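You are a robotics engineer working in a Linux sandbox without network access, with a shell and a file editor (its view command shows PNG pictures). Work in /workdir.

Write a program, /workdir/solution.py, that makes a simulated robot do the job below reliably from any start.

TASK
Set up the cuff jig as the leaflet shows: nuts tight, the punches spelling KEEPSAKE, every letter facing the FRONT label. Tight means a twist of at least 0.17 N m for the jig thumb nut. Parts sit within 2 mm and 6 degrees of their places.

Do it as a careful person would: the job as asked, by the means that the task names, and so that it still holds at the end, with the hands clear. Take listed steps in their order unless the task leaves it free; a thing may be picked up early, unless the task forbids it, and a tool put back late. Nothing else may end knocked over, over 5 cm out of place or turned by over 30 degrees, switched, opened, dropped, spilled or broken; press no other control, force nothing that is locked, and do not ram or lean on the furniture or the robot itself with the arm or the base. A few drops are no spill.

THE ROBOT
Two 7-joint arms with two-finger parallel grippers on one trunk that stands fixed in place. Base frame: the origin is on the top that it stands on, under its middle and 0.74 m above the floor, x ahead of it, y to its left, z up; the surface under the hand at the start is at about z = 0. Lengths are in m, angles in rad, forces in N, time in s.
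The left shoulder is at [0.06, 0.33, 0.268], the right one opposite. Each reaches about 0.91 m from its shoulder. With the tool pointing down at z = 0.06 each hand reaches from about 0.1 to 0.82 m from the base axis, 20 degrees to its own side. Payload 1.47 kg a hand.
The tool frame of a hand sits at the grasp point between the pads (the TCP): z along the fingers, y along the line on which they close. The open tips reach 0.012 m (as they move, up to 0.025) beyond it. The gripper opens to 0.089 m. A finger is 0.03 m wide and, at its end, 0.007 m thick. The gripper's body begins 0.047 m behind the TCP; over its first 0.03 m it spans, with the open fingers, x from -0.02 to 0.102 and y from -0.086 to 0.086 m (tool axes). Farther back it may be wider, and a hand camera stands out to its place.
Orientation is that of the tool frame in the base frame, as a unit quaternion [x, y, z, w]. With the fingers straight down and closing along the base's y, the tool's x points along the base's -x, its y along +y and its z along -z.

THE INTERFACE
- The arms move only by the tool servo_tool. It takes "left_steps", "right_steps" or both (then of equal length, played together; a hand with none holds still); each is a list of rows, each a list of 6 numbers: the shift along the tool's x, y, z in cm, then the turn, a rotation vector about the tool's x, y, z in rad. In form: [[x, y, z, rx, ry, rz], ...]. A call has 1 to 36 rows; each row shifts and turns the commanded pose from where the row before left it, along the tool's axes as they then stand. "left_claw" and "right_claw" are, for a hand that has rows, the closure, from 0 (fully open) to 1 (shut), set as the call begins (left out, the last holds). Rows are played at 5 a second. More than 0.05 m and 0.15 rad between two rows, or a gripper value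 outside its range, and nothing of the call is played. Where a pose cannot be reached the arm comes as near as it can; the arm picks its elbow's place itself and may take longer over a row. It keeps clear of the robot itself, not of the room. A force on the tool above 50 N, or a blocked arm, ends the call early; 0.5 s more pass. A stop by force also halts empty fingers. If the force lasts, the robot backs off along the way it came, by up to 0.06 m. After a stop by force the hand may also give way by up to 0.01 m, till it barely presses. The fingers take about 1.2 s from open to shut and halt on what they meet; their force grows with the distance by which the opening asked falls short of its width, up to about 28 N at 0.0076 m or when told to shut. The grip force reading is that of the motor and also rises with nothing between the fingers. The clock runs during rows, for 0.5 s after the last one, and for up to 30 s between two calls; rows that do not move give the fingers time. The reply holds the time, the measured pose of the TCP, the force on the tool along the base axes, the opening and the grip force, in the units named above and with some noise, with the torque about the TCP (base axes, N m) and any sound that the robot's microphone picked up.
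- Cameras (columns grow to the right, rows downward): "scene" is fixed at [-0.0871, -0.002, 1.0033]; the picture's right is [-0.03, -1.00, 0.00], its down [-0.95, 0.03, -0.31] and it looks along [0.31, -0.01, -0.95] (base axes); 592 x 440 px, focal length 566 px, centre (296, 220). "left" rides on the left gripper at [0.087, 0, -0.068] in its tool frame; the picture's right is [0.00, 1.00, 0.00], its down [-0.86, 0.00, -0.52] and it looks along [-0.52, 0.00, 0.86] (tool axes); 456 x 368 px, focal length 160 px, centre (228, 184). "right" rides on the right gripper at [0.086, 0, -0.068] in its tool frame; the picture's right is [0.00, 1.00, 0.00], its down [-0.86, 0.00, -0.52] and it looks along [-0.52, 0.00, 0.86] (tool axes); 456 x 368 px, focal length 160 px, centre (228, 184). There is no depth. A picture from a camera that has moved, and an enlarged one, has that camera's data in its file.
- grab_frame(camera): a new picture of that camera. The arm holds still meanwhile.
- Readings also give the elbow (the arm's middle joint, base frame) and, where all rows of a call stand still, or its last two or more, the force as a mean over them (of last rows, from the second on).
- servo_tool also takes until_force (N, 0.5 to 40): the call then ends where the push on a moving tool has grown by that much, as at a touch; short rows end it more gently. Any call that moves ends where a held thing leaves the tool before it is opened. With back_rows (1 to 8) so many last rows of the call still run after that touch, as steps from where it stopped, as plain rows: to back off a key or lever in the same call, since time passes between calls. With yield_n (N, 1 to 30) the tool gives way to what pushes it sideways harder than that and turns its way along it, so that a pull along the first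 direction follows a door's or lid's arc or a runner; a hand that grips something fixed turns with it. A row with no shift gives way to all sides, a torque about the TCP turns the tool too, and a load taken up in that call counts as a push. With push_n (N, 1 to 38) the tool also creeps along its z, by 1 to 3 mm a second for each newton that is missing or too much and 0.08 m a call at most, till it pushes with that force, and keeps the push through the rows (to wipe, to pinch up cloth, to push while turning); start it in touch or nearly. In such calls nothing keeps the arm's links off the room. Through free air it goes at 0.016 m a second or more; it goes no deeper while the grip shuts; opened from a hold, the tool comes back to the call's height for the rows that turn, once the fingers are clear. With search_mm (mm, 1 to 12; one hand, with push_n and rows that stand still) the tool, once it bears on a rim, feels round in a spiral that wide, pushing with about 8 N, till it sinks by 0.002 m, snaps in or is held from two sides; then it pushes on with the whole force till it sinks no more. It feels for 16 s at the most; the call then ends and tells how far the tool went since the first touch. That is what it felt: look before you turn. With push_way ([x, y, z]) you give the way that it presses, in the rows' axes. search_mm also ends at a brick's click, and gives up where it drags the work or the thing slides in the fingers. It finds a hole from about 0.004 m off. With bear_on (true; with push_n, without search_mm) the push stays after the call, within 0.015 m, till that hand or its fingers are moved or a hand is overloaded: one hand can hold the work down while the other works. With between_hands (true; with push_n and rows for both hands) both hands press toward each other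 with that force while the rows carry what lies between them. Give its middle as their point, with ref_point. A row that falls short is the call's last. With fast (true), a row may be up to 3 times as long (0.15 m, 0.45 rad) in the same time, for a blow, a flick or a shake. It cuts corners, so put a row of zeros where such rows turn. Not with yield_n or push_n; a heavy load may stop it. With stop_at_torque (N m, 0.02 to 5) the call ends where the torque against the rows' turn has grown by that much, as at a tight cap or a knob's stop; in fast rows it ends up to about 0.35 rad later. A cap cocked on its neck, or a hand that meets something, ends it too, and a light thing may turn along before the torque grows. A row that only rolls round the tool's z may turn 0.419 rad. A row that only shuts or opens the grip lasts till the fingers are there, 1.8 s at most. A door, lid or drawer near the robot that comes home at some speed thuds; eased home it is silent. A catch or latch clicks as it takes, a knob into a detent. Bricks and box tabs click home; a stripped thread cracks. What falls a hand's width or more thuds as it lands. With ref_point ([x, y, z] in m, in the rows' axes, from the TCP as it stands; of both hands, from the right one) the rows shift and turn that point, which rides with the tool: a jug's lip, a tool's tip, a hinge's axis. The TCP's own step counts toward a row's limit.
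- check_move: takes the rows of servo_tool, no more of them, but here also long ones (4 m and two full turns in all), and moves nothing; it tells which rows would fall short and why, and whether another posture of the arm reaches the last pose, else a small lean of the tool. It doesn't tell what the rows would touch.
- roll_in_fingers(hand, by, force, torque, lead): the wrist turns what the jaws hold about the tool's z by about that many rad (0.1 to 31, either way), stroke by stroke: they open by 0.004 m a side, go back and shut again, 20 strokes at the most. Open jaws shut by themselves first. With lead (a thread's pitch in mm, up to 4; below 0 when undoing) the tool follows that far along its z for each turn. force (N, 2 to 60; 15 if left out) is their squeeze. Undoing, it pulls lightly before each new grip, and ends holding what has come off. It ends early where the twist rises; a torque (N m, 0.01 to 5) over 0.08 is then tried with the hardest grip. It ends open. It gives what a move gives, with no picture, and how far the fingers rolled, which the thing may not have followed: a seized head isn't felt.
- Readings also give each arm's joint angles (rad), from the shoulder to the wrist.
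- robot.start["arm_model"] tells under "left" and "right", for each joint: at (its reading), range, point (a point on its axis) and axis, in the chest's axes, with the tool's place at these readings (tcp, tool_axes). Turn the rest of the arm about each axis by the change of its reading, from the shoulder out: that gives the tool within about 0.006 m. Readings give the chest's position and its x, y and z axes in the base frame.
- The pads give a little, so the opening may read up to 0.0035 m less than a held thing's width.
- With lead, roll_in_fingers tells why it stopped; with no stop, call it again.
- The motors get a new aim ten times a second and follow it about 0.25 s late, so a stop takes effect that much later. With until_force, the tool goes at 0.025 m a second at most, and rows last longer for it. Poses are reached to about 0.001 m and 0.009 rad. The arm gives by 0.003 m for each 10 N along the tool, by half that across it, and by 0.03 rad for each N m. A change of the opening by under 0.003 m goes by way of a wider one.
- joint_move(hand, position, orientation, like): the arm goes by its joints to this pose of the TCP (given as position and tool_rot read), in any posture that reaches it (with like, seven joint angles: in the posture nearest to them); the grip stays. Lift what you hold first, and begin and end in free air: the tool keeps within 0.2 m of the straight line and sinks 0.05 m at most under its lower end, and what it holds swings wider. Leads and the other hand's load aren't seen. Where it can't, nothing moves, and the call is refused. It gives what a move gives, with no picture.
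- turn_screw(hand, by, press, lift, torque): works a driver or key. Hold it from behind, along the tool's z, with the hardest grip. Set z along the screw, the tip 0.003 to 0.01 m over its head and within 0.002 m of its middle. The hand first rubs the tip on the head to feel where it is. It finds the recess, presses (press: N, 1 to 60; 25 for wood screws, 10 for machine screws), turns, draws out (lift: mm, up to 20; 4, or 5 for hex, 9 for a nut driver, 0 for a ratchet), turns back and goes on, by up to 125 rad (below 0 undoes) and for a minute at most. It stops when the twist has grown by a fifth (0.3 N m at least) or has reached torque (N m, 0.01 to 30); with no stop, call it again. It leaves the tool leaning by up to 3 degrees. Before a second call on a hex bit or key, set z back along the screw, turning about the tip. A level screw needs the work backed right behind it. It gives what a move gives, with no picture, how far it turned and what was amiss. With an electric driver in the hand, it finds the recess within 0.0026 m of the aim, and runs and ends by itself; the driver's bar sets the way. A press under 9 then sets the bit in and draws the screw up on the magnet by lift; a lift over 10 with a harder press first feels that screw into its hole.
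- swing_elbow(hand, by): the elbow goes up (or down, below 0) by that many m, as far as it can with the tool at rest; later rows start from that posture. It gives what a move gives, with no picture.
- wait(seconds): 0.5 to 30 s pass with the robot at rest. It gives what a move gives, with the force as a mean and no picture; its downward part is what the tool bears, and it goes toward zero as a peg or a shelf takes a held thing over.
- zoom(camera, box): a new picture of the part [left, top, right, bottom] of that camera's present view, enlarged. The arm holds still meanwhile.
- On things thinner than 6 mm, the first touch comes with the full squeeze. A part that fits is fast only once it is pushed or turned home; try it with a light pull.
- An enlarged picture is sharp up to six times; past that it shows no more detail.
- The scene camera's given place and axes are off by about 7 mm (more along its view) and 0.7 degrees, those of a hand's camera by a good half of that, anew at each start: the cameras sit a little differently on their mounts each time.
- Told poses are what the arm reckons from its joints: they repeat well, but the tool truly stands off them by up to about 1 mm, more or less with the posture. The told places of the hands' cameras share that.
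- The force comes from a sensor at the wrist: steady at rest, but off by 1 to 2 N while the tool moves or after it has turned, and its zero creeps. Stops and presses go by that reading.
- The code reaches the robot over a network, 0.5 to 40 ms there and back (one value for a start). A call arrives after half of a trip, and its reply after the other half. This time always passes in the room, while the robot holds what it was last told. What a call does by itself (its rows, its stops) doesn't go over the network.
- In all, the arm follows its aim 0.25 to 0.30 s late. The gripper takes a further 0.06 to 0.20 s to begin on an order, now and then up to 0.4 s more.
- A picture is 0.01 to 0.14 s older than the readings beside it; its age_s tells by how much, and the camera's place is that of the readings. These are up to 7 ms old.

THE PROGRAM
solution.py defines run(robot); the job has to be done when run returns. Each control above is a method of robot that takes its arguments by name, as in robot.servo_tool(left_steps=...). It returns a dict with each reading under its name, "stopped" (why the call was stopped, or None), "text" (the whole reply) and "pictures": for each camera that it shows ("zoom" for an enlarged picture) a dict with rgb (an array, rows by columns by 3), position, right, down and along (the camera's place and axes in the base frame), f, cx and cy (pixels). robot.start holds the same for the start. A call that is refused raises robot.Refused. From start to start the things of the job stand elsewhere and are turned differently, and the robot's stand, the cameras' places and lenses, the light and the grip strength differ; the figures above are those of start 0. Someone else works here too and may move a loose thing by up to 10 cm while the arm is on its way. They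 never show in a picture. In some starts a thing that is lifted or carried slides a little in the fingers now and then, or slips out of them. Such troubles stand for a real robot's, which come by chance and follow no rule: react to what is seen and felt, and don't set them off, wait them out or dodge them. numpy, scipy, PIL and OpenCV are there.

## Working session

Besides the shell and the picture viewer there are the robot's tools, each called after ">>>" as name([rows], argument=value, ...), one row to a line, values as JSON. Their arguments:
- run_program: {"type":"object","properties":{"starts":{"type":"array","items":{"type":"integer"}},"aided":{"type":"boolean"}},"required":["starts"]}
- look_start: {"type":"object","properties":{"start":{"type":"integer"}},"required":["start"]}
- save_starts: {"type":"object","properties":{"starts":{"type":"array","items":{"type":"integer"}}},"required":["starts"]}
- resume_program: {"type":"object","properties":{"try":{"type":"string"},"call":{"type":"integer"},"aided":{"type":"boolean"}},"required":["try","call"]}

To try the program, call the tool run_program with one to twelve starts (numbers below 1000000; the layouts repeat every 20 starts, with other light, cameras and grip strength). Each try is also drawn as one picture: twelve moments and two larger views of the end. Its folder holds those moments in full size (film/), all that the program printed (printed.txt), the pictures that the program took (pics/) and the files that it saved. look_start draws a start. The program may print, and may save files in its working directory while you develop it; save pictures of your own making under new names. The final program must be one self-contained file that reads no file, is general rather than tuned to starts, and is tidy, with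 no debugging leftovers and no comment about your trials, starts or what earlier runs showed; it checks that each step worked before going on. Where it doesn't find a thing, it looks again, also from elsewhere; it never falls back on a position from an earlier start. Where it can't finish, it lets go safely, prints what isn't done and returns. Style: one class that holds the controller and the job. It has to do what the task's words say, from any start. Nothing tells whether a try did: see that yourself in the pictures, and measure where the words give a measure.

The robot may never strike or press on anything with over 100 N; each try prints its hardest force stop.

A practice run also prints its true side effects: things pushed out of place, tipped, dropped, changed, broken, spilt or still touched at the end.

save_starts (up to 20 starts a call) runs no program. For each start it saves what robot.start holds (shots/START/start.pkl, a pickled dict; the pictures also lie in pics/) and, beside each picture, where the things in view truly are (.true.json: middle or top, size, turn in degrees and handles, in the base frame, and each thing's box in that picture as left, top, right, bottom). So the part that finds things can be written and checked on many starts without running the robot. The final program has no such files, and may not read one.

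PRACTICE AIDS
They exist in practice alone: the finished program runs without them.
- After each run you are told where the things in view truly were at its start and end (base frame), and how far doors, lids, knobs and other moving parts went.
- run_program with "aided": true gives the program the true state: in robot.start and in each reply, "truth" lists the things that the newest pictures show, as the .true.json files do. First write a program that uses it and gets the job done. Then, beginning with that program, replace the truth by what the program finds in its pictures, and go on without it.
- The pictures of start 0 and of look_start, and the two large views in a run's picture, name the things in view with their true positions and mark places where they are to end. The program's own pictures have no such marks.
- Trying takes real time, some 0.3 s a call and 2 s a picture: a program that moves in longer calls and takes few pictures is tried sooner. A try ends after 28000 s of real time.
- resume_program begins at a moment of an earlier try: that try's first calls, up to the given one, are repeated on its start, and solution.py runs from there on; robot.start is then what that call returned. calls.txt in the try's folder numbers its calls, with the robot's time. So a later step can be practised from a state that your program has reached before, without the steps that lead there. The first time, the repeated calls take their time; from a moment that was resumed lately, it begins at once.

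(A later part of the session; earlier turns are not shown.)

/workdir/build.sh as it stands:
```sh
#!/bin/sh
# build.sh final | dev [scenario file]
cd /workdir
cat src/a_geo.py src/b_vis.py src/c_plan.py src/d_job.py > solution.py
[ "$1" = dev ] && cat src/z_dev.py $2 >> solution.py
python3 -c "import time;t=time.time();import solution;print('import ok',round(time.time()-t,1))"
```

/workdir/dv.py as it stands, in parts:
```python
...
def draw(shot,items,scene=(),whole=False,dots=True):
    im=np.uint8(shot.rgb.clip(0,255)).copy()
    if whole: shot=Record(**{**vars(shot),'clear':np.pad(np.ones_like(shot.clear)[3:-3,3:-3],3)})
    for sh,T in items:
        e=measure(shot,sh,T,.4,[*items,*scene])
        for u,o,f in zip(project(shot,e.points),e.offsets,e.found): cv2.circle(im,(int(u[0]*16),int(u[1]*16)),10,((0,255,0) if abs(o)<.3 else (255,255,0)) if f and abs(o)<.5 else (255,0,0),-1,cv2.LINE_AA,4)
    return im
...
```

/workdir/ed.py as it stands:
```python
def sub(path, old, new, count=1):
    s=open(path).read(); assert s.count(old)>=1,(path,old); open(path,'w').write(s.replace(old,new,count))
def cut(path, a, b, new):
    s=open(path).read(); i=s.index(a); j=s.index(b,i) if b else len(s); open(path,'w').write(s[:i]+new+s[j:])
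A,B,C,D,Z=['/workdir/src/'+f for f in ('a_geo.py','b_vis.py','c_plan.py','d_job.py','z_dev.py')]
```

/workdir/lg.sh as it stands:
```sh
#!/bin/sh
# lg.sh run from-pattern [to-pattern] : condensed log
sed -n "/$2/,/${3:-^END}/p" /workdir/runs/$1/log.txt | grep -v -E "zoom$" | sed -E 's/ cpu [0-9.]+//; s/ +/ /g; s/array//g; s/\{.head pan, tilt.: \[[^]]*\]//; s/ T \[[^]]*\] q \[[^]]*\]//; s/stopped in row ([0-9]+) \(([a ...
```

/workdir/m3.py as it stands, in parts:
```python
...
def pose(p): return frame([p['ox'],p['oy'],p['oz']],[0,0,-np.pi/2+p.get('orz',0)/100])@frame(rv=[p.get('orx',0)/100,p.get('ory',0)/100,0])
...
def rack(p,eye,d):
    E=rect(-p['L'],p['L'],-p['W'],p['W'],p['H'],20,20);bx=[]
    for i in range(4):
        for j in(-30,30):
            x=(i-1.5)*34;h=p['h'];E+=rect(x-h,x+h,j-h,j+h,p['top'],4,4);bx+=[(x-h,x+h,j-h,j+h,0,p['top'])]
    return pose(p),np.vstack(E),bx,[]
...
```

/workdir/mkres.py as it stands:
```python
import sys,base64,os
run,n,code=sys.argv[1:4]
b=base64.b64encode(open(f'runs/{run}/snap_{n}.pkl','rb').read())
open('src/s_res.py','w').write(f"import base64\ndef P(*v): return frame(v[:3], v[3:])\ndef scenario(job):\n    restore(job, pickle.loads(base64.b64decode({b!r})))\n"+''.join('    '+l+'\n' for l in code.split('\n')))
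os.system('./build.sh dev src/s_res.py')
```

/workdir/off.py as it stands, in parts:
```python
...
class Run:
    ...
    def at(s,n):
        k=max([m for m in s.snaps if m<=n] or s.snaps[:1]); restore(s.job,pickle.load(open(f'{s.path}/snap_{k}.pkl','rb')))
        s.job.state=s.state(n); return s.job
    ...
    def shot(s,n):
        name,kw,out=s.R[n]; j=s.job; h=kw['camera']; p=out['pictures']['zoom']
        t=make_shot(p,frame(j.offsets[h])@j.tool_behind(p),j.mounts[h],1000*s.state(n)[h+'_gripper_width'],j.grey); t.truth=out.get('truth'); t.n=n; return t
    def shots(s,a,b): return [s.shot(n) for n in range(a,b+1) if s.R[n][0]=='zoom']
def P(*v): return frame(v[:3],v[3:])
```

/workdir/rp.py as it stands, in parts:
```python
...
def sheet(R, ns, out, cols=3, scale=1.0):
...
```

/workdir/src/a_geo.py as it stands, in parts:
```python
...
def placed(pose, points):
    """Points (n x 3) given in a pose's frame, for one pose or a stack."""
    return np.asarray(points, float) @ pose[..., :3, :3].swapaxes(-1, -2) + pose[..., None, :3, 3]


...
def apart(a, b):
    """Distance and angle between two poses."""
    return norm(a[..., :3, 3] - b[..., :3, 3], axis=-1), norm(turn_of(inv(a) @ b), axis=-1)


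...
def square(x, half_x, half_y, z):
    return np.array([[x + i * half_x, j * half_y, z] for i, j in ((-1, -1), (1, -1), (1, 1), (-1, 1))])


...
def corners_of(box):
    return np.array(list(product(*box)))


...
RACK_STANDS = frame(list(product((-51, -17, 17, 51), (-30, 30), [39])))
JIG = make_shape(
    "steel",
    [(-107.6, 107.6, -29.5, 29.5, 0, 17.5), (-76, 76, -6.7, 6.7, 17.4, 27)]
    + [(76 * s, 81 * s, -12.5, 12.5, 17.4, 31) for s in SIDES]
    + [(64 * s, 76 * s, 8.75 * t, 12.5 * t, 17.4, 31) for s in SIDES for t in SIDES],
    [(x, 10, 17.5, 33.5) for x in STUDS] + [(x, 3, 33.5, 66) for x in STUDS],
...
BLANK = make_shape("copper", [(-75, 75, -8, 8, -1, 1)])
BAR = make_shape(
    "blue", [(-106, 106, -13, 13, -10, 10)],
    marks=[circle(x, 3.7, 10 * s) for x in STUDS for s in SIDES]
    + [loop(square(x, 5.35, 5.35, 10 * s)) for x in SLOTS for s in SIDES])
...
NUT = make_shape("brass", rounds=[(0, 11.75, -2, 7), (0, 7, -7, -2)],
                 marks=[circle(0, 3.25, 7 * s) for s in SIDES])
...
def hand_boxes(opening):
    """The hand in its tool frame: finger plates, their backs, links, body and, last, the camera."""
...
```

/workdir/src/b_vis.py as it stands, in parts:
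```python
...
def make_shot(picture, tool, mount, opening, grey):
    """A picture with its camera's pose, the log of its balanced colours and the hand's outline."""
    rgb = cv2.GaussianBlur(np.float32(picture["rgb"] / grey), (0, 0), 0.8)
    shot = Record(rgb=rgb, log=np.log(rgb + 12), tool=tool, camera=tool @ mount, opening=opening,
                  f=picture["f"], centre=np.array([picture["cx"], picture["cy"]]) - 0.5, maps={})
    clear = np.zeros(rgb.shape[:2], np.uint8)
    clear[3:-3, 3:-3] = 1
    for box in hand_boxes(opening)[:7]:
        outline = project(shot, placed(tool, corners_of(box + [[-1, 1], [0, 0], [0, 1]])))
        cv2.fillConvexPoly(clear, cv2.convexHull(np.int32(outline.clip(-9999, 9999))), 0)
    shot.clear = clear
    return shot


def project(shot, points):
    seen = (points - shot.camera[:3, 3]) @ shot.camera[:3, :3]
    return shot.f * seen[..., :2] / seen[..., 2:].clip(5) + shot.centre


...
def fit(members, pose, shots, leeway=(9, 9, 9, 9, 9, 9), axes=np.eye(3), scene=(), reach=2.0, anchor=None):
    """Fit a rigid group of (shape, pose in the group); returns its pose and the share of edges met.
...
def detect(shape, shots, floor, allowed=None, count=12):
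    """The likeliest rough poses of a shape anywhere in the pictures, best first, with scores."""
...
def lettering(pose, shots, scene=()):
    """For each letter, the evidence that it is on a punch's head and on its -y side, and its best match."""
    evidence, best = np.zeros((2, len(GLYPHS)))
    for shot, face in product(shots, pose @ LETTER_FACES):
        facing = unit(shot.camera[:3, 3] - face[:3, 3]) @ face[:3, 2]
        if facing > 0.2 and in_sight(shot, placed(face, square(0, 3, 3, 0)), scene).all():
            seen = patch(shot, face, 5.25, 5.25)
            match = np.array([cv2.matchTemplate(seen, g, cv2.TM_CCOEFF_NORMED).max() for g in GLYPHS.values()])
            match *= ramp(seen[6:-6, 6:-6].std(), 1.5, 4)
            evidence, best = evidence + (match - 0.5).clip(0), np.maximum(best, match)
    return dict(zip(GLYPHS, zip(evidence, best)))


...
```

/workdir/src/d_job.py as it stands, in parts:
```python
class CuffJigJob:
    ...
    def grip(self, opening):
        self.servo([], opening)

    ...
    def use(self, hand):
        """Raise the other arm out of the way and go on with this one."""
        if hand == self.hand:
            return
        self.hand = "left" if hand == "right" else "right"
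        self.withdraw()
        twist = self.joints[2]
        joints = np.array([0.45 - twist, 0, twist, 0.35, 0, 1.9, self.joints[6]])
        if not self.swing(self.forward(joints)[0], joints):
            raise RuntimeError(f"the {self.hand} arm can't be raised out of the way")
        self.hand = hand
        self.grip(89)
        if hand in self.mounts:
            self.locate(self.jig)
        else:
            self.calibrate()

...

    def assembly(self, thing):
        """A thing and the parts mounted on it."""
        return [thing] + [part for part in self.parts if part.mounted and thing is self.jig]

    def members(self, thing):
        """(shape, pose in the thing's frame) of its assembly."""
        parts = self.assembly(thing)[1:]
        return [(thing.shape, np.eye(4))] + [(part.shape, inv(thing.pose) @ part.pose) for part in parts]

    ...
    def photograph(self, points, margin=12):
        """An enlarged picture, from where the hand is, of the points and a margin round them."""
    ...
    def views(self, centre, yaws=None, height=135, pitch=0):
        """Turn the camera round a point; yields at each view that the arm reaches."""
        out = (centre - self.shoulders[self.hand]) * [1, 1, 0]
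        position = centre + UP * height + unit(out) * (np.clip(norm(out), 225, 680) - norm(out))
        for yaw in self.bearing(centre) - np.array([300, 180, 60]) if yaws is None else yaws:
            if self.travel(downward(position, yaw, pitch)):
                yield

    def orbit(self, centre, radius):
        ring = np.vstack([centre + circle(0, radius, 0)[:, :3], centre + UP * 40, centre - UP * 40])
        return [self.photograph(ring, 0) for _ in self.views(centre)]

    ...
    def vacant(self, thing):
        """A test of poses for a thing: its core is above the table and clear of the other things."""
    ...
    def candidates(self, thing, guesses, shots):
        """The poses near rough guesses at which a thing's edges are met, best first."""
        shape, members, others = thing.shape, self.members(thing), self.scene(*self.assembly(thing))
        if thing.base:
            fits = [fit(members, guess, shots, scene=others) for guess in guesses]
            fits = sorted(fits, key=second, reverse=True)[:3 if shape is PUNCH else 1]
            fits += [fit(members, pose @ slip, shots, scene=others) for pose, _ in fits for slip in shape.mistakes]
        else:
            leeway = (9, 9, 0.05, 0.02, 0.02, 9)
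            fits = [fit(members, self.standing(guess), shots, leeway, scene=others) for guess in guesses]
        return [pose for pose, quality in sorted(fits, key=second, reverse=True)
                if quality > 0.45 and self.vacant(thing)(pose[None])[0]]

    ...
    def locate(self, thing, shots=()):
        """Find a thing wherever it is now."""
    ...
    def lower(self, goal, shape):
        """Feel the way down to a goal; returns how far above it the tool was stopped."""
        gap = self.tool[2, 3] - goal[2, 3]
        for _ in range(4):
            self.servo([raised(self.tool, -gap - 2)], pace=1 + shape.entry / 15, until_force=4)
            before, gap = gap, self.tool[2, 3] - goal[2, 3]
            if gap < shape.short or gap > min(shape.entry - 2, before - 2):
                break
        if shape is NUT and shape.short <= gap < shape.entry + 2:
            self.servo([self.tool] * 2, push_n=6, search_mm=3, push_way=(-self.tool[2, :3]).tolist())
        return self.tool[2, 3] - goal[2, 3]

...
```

View /workdir/v/a.png

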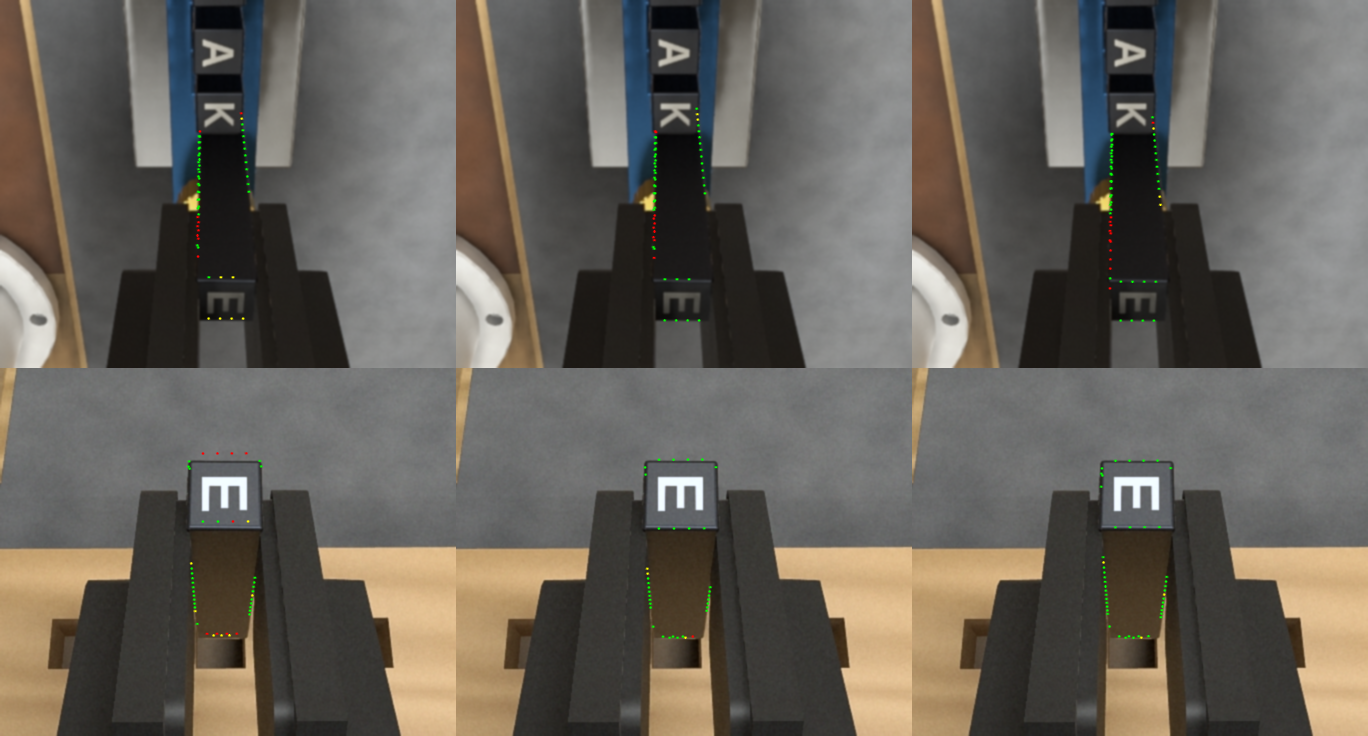

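```bash
cd /workdir && python3 - <<'E'
from ed import *
sub(B,'placed(face, square(0, 3, 3, 0)), scene).all()','placed(face, square(0, 1.5, 1.5, 0)), scene).all()')
# mask what the hand holds
sub(B,'''    clear = np.zeros(rgb.shape[:2], np.uint8)
    clear[3:-3, 3:-3] = 1
    for box in hand_boxes(opening)[:7]:
        outline = project(shot, placed(tool, corners_of(box + [[-1, 1], [0, 0], [0, 1]])))
        cv2.fillConvexPoly(clear, cv2.convexHull(np.int32(outline.clip(-9999, 9999))), 0)
    shot.clear = clear
    return shot
''','''    shot.clear = np.pad(np.ones(rgb.shape[:2], np.uint8)[3:-3, 3:-3], 3)
    for box in hand_boxes(opening)[:7]:
        mask(shot, corners_of(box + [[-1, 1], [0, 0], [0, 1]]))
    return shot


def mask(shot, points):
    """Mark what lies behind points that ride with the tool as hidden; returns the shot."""
    if len(points):
        outline = project(shot, placed(shot.tool, points))
        cv2.fillConvexPoly(shot.clear, cv2.convexHull(np.int32(outline.clip(-9999, 9999))), 0)
    return shot
''')
sub(D,'return [self.photograph(ring, 0) for _ in self.views(centre)]','return [mask(self.photograph(ring, 0), self.load) for _ in self.views(centre)]')
sub(D,'if quality > 0.45 and self.vacant(thing)(pose[None])[0]]','if quality > enough and self.vacant(thing)(pose[None])[0]]')
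sub(D,'''        return [pose for pose, quality in sorted(fits''','''        enough = 0.58 if shape is BLANK or shape is NUT else 0.45
        return [pose for pose, quality in sorted(fits''')
sub(D,'if shape is NUT and shape.short <= gap','if (shape is NUT or shape is BAR) and shape.short <= gap')
E
cat > t4.py <<'E'
from off import *
r=Run('runs/016_start38'); j=r.at(200); j.bar.pose=None
load=placed(inv(P(-5.1,0,19.1,0,165,0)),BAR.points)
sh=[mask(s,load) for s in r.shots(213,219)]
print(fit(j.members(j.jig),j.jig.pose,sh,(9, 9, 0.05, 0.02, 0.02, 9))[1],detect(JIG,sh,j.floor,j.vacant(j.jig),5)[1])
sheet('v/a.png',[np.uint8(draw(s,[(JIG,j.jig.pose)])*(0.5+0.5*s.clear[...,None])) for s in sh+r.shots(211,212)],3)
E
python3 t4.py; python3 t2.py punch '016*'
```

```text
0.6766109785202864 [0.45 0.43 0.39 0.39 0.39]
236 rms [0.71 0.69 0.46] mean [-0.27  0.04 -0.04] time 0.546307044514155
016_start38 punch 8 ( 594 0 [-0.1 -0.7] [-2.6  2.7] 0.1
016_start38 punch 8 ( 594 5.0 [-0.1 -0.7] [-2.6  2.4] 0.1
016_start38 punch 8 ( 604 0 [-0.3 -0.9] [-2.4  2.7] -0.8
```

View /workdir/v/a.png

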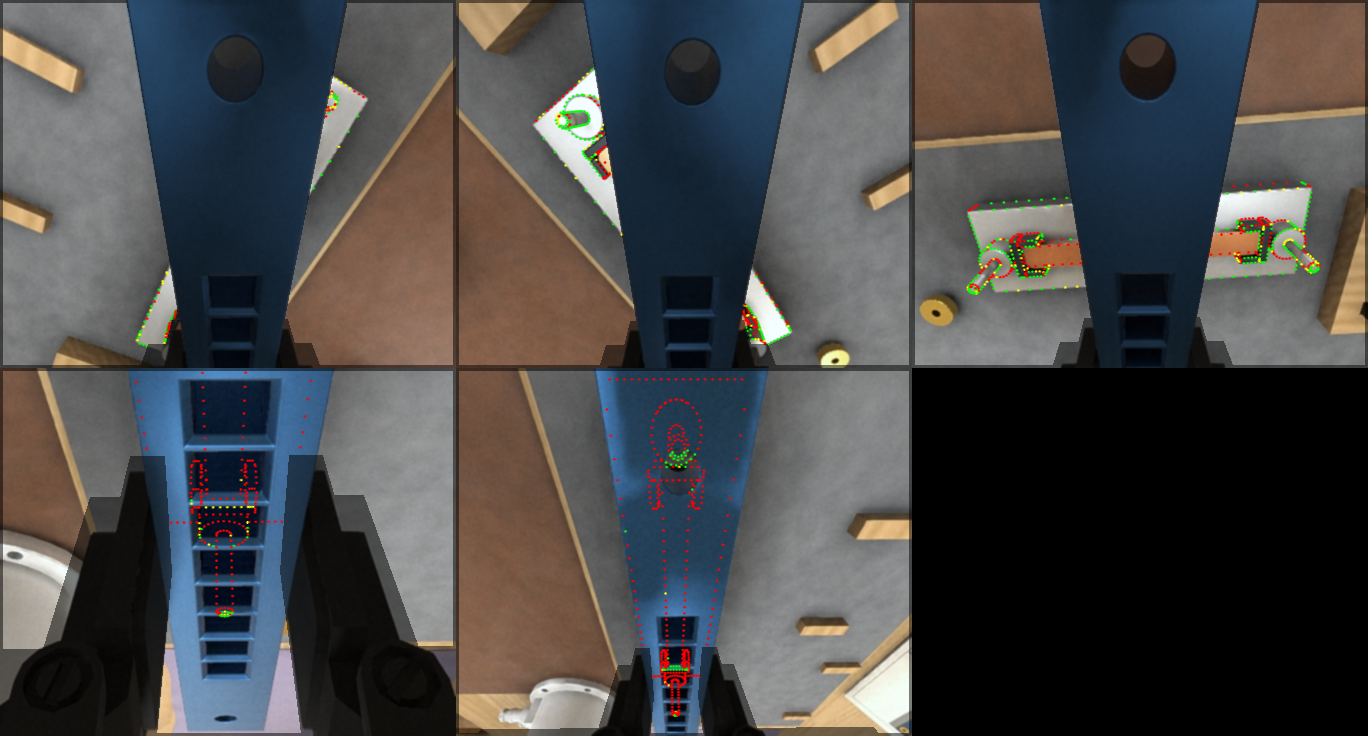

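```bash
cd /workdir && python3 mkres.py 016_start38 103 'job.mount(job.bar)'
```

```text
import ok 1.0
```

>>> resume_program(try="016_start38", call=103, aided=true)

```text
start 38: the program ran to its end; ended at 249 s after 38 calls; force stops 0; side effects: none; picture: runs/017_start38/film.png
truly, at the start (base frame, m): copper cuff blank middle [0.335, -0.12, 0.021], turned -90.0 degrees; blue guide bar middle [0.4, -0.388, 0.018], turned 173.0 degrees; cuff punch middle [0.26, 0.113, 0.047], turned -90.0 degrees; cuff punch middle [0.2, 0.147, 0.047], turned -90.0 degrees; cuff punch middle [0.26, 0.045, 0.047], turned -90.0 degrees; cuff punch middle [0.2, 0.079, 0.047], turned -90.0 degrees; cuff punch middle [0.26, 0.147, 0.047], turned -90.0 degrees; cuff punch middle [0.2, 0.113, 0.047], turned -90.0 degrees; cuff punch middle [0.2, 0.045, 0.047], turned -90.0 degrees; cuff punch middle [0.26, 0.079, 0.047], turned -90.0 degrees; jig thumb nut middle [0.247, -0.28, 0.015], turned -91.0 degrees; jig thumb nut middle [0.235, -0.355, 0.015], turned -90.0 degrees; cuff jig leaflet middle [0.542, -0.107, 0.133], turned -91.0 degrees; grey work board middle [0.275, -0.12, 0.015], turned -90.0 degrees; cuff jig middle [0.2, -0.12, 0.042], turned -90.0 degrees
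truly, at the end (base frame, m): copper cuff blank middle [0.199, -0.119, 0.036], turned -90.0 degrees; blue guide bar middle [0.2, -0.119, 0.052], turned 90.0 degrees; cuff punch middle [0.26, 0.113, 0.047], turned -90.0 degrees; cuff punch middle [0.2, 0.147, 0.047], turned -90.0 degrees; cuff punch middle [0.26, 0.045, 0.047], turned -90.0 degrees; cuff punch middle [0.2, 0.079, 0.047], turned -90.0 degrees; cuff punch middle [0.26, 0.147, 0.047], turned -90.0 degrees; cuff punch middle [0.2, 0.113, 0.047], turned -90.0 degrees; cuff punch middle [0.2, 0.045, 0.047], turned -90.0 degrees; cuff punch middle [0.26, 0.079, 0.047], turned -90.0 degrees; jig thumb nut middle [0.247, -0.28, 0.015], turned -91.0 degrees; jig thumb nut middle [0.235, -0.355, 0.015], turned -90.0 degrees; cuff jig middle [0.2, -0.12, 0.042], turned -90.0 degrees; grey work board middle [0.275, -0.12, 0.015], turned -90.0 degrees; cuff jig leaflet middle [0.542, -0.107, 0.133], turned -91.0 degrees
```

```bash
cd /workdir && ./lg.sh 017_start38 'carry guide' | grep -v -E ' joint |settle' | cut -c1-250 | head -30
```

```text
 carry guide bar -> None 
 track jig -> [ 199.8 -119.3 8.1 0. 0. -89.8] [1.0] ERR [-0.2 0.7 -0.4] tilt 0/0.0
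 sight guide bar -> [2] slid [ 0.6 -0. 7.7 -0. -7.3 -0. ] ERR [-0.5 0.7 -0. ] tilt 7/7.0
 . 14 servo r t 212.7 [199. -54.7 108. 90.4 6.7 0.1] w 26.0 F [-0.8, -0.2, -2.3] 
 . 15 servo r t 213.5 [200.6 -56.1 109. 90. 7.5 -0. ] w 26.0 F [0.0, -0.2, -1.9] 
 . 16 servo r t 214.2 [199.5 -56. 109.1 90. 7.5 -0. ] w 26.0 F [-0.5, -0.3, -2.2] 
 track jig -> [ 199.8 -119.3 8.1 0. 0. -89.8] [1.0] ERR [-0.2 0.7 -0.4] tilt 0/0.0
 sight guide bar -> [2] slid [-0.1 0. -0.2 0. -0. -0. ] ERR [-0.5 0.4 -1.1] tilt 0/0.2
 . 19 servo r t 216.8 [199.2 -56.2 108.5 90.6 7.1 0. ] w 26.0 F [-0.6, -0.2, -2.7] 
 . 20 servo r t 217.6 [199.8 -55. 108.7 90. 7.3 0.2] w 26.0 F [-0.1, -0.3, -2.4] 
 . 21 servo r t 218.3 [199.5 -56.2 108.1 90. 7.1 -0.4] w 26.0 F [-0.4, -0.2, -2.3] 
 . 22 servo r t 219.1 [199.9 -55.9 108.6 90.6 7.2 0.1] w 26.0 F [-0.4, -0.4, -2.4] 
 . 23 servo r t 222.5 [199.5 -55.4 71.6 90.5 7.3 0.2] w 26.0 F [-0.2, -0.2, -2.3] TOUCH 13
 lower [ 199.6 -55.8 71.6 123.7 -123.3 7.9] -> 0.04875419960256977 
 put guide bar -> [ 199.8 -119.3 52.1 0. 0. -89.8] 
 . 24 servo r t 224.0 [199.6 -55.3 71.6 90.5 7.3 0.2] w 34.8 F [0.0, 0.0, -0.1] 
 . 25 servo r t 225.2 [199.4 -55.8 106.2 90.5 7.3 0.2] w 34.8 F [0.0, -0.1, -0.1] 
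 . 26 servo r t 226.7 [199.3 -55.5 106.5 90.5 7.3 0.2] w 88.7 F [0.1, -0.1, 0.1] 
>> locate guide bar call 26
 recognise guide bar -> [ 200.6 -118.9 51.7 0.1 0.1 -89.7] [('chamfer', 0.0), 0.74, 0.42, 0.51] ERR [ 0.6 0.1 -0.3] tilt 0/0.1
 recognise guide bar -> [ 200.6 -118.9 51.6 0.1 0.1 -89.7] [('chamfer', 99.5), 0.81, 0.33, 0.45] ERR [ 0.6 0.1 -0.4] tilt 0/0.1
 seated guide bar -> True [-0.4 0.4 -0.5 -0. 0.1 0.3]
 seated guide bar -> True [-0.4 0.4 -0.5 -0. 0.1 0.3]
END 249.2 [('left nut', False), ('right nut', False), ('punch 1 (K)', False), ('punch 2 (E)', False), ('punch 3 (E)', False), ('punch 4 (P)', False), ('punch 5 (S)', False), ('punch 6 (A)', False), ('punch 7 (K)', False), ('punch 8 (E)', False)] [Fal
```

```bash
cd /workdir && python3 mkres.py 016_start38 103 'global fit_held
good = fit_held
fit_held = lambda *a: frame([0, 2.6, 0]) @ good(*a)
job.mount(job.bar)
fit_held = good
def fake(thing, x, y, yaw):
    log("FAKE", thing.name); new = frame([x, y, 0]) @ thing.pose @ yawed(yaw)
    if thing is job.rack:
        for p in job.punches:
            if not p.mounted: p.pose = new @ inv(thing.pose) @ p.pose
    job.shift(thing, new)
def until(done):
    for _ in range(8):
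        if done(): return
        a, p = job.open_steps()[0]; a(p)
fake(job.jig, 70, -50, 10)
until(lambda: job.nuts[1].mounted)
fake(job.jig, 80, -30, -15)
until(lambda: job.nuts[1].tight)
fake(job.rack, 95, 20, 10)
until(lambda: job.punches[1].mounted)
fake(job.jig, 60, -60, 0)
until(lambda: job.punches[2].mounted)'
```

```text
import ok 1.2
```

>>> resume_program(try="016_start38", call=103, aided=true)

```text
start 38: the program ran to its end; ended at 1576 s after 564 calls; force stops 0; side effects: none; picture: runs/018_start38/film.png
truly, at the start (base frame, m): copper cuff blank middle [0.335, -0.12, 0.021], turned -90.0 degrees; blue guide bar middle [0.4, -0.388, 0.018], turned 173.0 degrees; cuff punch middle [0.26, 0.113, 0.047], turned -90.0 degrees; cuff punch middle [0.2, 0.147, 0.047], turned -90.0 degrees; cuff punch middle [0.26, 0.045, 0.047], turned -90.0 degrees; cuff punch middle [0.2, 0.079, 0.047], turned -90.0 degrees; cuff punch middle [0.26, 0.147, 0.047], turned -90.0 degrees; cuff punch middle [0.2, 0.113, 0.047], turned -90.0 degrees; cuff punch middle [0.2, 0.045, 0.047], turned -90.0 degrees; cuff punch middle [0.26, 0.079, 0.047], turned -90.0 degrees; jig thumb nut middle [0.247, -0.28, 0.015], turned -91.0 degrees; jig thumb nut middle [0.235, -0.355, 0.015], turned -90.0 degrees; cuff jig leaflet middle [0.542, -0.107, 0.133], turned -91.0 degrees; grey work board middle [0.275, -0.12, 0.015], turned -90.0 degrees; cuff jig middle [0.2, -0.12, 0.042], turned -90.0 degrees
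truly, at the end (base frame, m): copper cuff blank middle [0.199, -0.119, 0.036], turned -90.0 degrees; blue guide bar middle [0.2, -0.12, 0.052], turned 90.0 degrees; cuff punch middle [0.2, -0.071, 0.072], turned -90.0 degrees; cuff punch middle [0.199, -0.085, 0.072], turned -90.0 degrees; cuff punch middle [0.2, -0.099, 0.072], turned -90.0 degrees; cuff punch middle [0.2, 0.079, 0.047], turned -90.0 degrees; cuff punch middle [0.26, 0.147, 0.047], turned -90.0 degrees; cuff punch middle [0.2, 0.113, 0.047], turned -90.0 degrees; cuff punch middle [0.2, 0.045, 0.047], turned -90.0 degrees; cuff punch middle [0.26, 0.079, 0.047], turned -90.0 degrees; jig thumb nut middle [0.2, -0.212, 0.069], turned -101.0 degrees; jig thumb nut middle [0.2, -0.028, 0.069], turned 95.0 degrees; cuff jig middle [0.2, -0.12, 0.042], turned -90.0 degrees; grey work board middle [0.275, -0.12, 0.015], turned -90.0 degrees; cuff jig leaflet middle [0.542, -0.107, 0.133], turned -91.0 degrees
```

```bash
cd /workdir && ./lg.sh 018_start38 'carry guide' | grep -E 'SEARCH|^>>|FAKE|lower|put|None|False|calib|Error|END' | grep -v -E 'settle|carry' | cut -c1-230
```

```text
 . 23 servo r t 226.0 [199.3 -59.4 71.6 90.2 1.1 0.1] w 26.0 F [-0.2, 1.5, -1.6] stopped in row 2 (right hand): it sank and bears again, or is held from two sides; the commanded pose is now the measured one {'the right tool went s
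 lower [ 199.9 -61.7 71.9 127.1 -126.9 0.6] -> -0.32527032146539625 
 put guide bar -> [ 199.8 -119.3 52.1 0. 0. -89.9] 
>> locate guide bar call 26
FAKE jig
>> mount left nut call 37
 track jig -> None [0.01] 
>> locate jig call 51
 lower [194.7 -29.1 98.2 -21.6 163.6 2.9] -> -0.358674336213582 
 put left nut -> [200.2 -27.6 75.1 0. 0. 0.1] 
>> locate left nut call 75
>> mount right nut call 82
 . 97 servo r t 369.5 [ 205.1 -206.4 97.9 -135.8 -16.3 0.3] w 22.7 F [-0.1, -0.7, 0.8] stopped in row 2 (right hand): it sank and bears again, or is held from two sides; the commanded pose is now the measured one {'the right tool 
 lower [ 204.9 -206.8 98.4 159.9 65.7 -21.4] -> -0.46785725660836874 
 put right nut -> [ 199.6 -212. 75.1 -0. 0. -150.3] 
>> locate right nut call 100
FAKE jig
>> tighten left nut call 106
 track jig -> None [0.04] 
>> review call 111
>> locate jig call 112
>> locate left nut call 133
>> tighten left nut call 140
>> review call 155
>> locate jig call 156
>> locate left nut call 171
>> tighten right nut call 178
 calibrate -> None [0.67, 0.67, 0.67, 0.67, 0.49, 0.67, 0.67, 0.22, 0.27, 0.3, 0.67, 0.25, 0.73, 0.22] [ 1.1 -2. -2.2] ERR [ 0.5 0.2 -0.7] tilt 0/0.0
>> review call 204
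>> locate jig call 205
>> locate right nut call 212
FAKE rack
>> mount punch 1 (K) call 219
>> locate jig call 222
 track punch 1 (K) -> None [0.0] 
 pick punch 1 (K) -> False 
 seated punch 1 (K) -> False [-131.8 105.5 -24.5 0. 0. 7.8]
>> locate punch 1 (K) call 233
 recognise punch 1 (K) -> [260.3 113.9 47.4 0.3 0.3 -89.7] ['K', None, 0.8, 0.79, 0.76, 0.78, 0.74, 0.74, 0.79, 0.79, 0.74] ERR [0.3 0.9 0.4] tilt 0/0.4
 recognise punch 1 (K) -> None [None, None, None, None, 'A', 'A', 0.81, 0.81, 0.79, 0.72, 0.71, 0.76, 0.72, 0.72] 
 recognise punch 1 (K) -> None [None, None, None, None, 'A', 'A', 0.81, 0.81, 0.79, 0.76, 0.76, 0.76, 0.76, 0.76] 
 seated punch 1 (K) -> False [-184.3 61.3 -24.6 0. -0.2 -1.3]
>> mount punch 1 (K) call 262
 put punch 1 (K) -> None 
 seated punch 1 (K) -> False [-184.7 61.3 -43.8 0.7 0. -1.4]
>> locate punch 1 (K) call 273
 recognise punch 1 (K) -> None ['A', 'A', 'A', None, None, None, 0.83, 0.78, 0.78, 0.77, 0.77, 0.77, 0.77, 0.77] 
 recognise punch 1 (K) -> None ['A', 'A', 'A', None, None, None, 0.82, 0.8, 0.8, 0.78, 0.79, 0.79, 0.78, 0.79] 
 recognise punch 1 (K) -> [260. 113.6 47.2 -0. -0.5 -90.9] ['K', 'E', 'A', None, 0.82, 0.81, 0.79, 0.79, 0.77, 0.76, 0.79, 0.76, 0.77] ERR [-0. 0.6 0.2] tilt 0/0.5
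 recognise punch 1 (K) -> None [None, None, None, 'E', 'E', 'E', 0.81, 0.82, 0.8, 0.8, 0.8, 0.74, 0.8, 0.8] 
>> review call 301
>> locate jig call 302
 seated punch 1 (K) -> False [-184.7 60.9 -24.8 -0.1 0.5 1.5]
>> mount punch 1 (K) call 308
 lower [199.7 -70.2 110.5 126.9 127.2 -0.6] -> 0.46991376200512036 
 put punch 1 (K) -> [199.8 -71. 71.5 0.1 0.1 -89.9] 
>> mount punch 2 (E) call 324
 track punch 2 (E) -> None [0.0] 
 pick punch 2 (E) -> False 
 seated punch 2 (E) -> False [-156.1 164.5 -24.7 0.5 -0.2 9. ]
>> locate punch 2 (E) call 330
 recognise punch 2 (E) -> None [None, None, None, None, None, None, 0.97, 0.97, 0.97, 0.85, 0.85, 0.85, 0.85, 0.85] 
 recognise punch 2 (E) -> None [None, None, None, None, None, None, 0.78, 0.78, 0.77, 0.76, 0.76, 0.76, 0.75, 0.75] 
 recognise punch 2 (E) -> None [None, None, None, None, None, None, 0.76, 0.76, 0.77, 0.73, 0.73, 0.74, 0.66, 0.64] 
 recognise punch 2 (E) -> None [None, None, None, None, None, None, 0.78, 0.78, 0.78, 0.72, 0.72, 0.72, 0.69, 0.7] 
 recognise punch 2 (E) -> None [None, None, None, 'S', 'S', 'S', 0.86, 0.86, 0.86, 0.76, 0.76, 0.76, 0.76, 0.76] 
 recognise punch 2 (E) -> None [None, None, None, 'S', 'S', 'S', 0.86, 0.86, 0.86, 0.79, 0.79, 0.79, 0.79, 0.79] 
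 recognise punch 2 (E) -> None [None, None, None, None, None, None, 0.63, 0.57, 0.55, 0.54, 0.48, 0.56, 0.62, 0.54] 
 recognise punch 2 (E) -> None [None, None, None, None, None, None, 0.5, 0.58, 0.52, 0.51, 0.47, 0.59, 0.51, 0.52] 
 recognise punch 2 (E) -> None [None, None, None, None, None, None, 0.67, 0.65, 0.66, 0.58, 0.58, 0.58, 0.58, 0.58] 
 recognise punch 2 (E) -> None [None, None, None, None, None, None, 0.64, 0.64, 0.64, 0.64, 0.63, 0.59, 0.59, 0.59] 
 recognise punch 2 (E) -> None [None, None, None, None, None, None, 0.62, 0.62, 0.56, 0.56, 0.56, 0.51, 0.57, 0.54] 
 recognise punch 2 (E) -> None [None, None, None, None, None, None, 0.52, 0.43, 0.42, 0.48, 0.49, 0.48, 0.55, 0.48] 
 recognise punch 2 (E) -> None [None, None, None, None, None, None, 0.57, 0.54, 0.5, 0.52, 0.56, 0.55, 0.53, 0.5] 
 recognise punch 2 (E) -> None [None, None, None, None, None, None, 0.54, 0.55, 0.54, 0.56, 0.56, 0.55, 0.55, 0.55] 
 recognise punch 2 (E) -> None [None, None, None, None, None, None, 0.65, 0.61, 0.62, 0.58, 0.6, 0.62, 0.61, 0.58] 
 recognise punch 2 (E) -> None [None, None, None, None, None, None, 0.54, 0.57, 0.57, 0.53, 0.52, 0.56, 0.52, 0.53] 
 recognise punch 2 (E) -> None [None, None, None, None, None, None, 0.58, 0.58, 0.56, 0.56, 0.46, 0.53, 0.55, 0.56] 
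 recognise punch 2 (E) -> None [None, None, None, None, None, None, 0.52, 0.52, 0.55, 0.56, 0.5, 0.54, 0.54, 0.53] 
 recognise punch 2 (E) -> None [None, None, None, None, None, None, 0.53, 0.59, 0.55, 0.53, 0.56, 0.52, 0.56, 0.58] 
 recognise punch 2 (E) -> None [None, None, None, None, None, None, 0.62, 0.63, 0.63, 0.56, 0.66, 0.57, 0.62, 0.63] 
 recognise punch 2 (E) -> [200.2 147.6 50.8 0.3 -0.4 -90.4] ['E', None, 0.8, 0.79, 0.78, 0.83, 0.76, 0.71, 0.78, 0.79, 0.8] ERR [0.2 0.6 3.8] tilt 0/0.4
 seated punch 2 (E) -> False [-232.5 1.3 -21.1 0.4 -0.2 -0.6]
>> mount punch 2 (E) call 466
 lower [199.7 -94.1 115. 127.1 127.4 -0.1] -> 0.6976192709381053 
 put punch 2 (E) -> [199.7 -84.2 71.5 0.1 0.1 -89.9] 
FAKE jig
>> mount punch 3 (E) call 484
 track punch 3 (E) -> None [0.05] 
 pick punch 3 (E) -> False 
 seated punch 3 (E) -> False [-263.8 98.9 -24.9 0.3 -0.1 10.5]
>> locate punch 3 (E) call 490
 recognise punch 3 (E) -> None [None, None, None, None, None, None, 0.71, 0.71, 0.61, 0.55, 0.48, 0.59, 0.62, 0.6] 
 recognise punch 3 (E) -> None [0.32, 0.23, 0.24, 0.29, 0.34, 0.36, 0.29, 0.23] 
 recognise punch 3 (E) -> None [None, None, None, 'S', 'S', 'S', 0.76, 0.75, 0.75, 0.7, 0.7, 0.7, 0.7, 0.7] 
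 recognise punch 3 (E) -> None [None, None, None, 'S', 'S', 'S', 0.76, 0.77, 0.76, 0.74, 0.74, 0.74, 0.74, 0.74] 
 seated punch 3 (E) -> False [-204.4 1.3 -24.7 0.2 -0.5 0.2]
>> mount punch 3 (E) call 523
 track guide bar -> None [0.05] 
>> locate jig call 533
 lower [ 199.3 -109.3 111.5 -127.6 126.9 0.1] -> 1.3113199483273945 
 put punch 3 (E) -> [199.2 -99.6 71.4 0.1 0.1 -89.6] 
 glimpsed punch 3 (E) -> False 
>> locate punch 3 (E) call 556
END 1576.4 [('punch 4 (P)', False), ('punch 5 (S)', False), ('punch 6 (A)', False), ('punch 7 (K)', False), ('punch 8 (E)', False)] [np.True_, np.True_]
```

```bash
cd /workdir && python3 - <<'E'
from ed import *
sub(D,'''    def assembly(self, thing):
        """A thing and the parts mounted on it."""
        return [thing] + [part for part in self.parts if part.mounted and thing is self.jig]
''','''    def racked(self, part):
        return part.pose is not None and apart(part.pose, self.rack.pose @ RACK_STANDS)[0].min() < 6

    def assembly(self, thing):
        """A thing and the parts that it carries."""
        return [thing] + [part for part in self.parts
                          if thing is self.jig and part.mounted or thing is self.rack and self.racked(part)]
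''')
sub(D,'''            self.grip(89)
            self.locate(part)
            if not kept''','''            self.grip(89)
            if self.racked(part):
                self.locate(self.rack)
            self.locate(part)
            if not kept''')
E
./build.sh dev
```

```text
import ok 1.0
```

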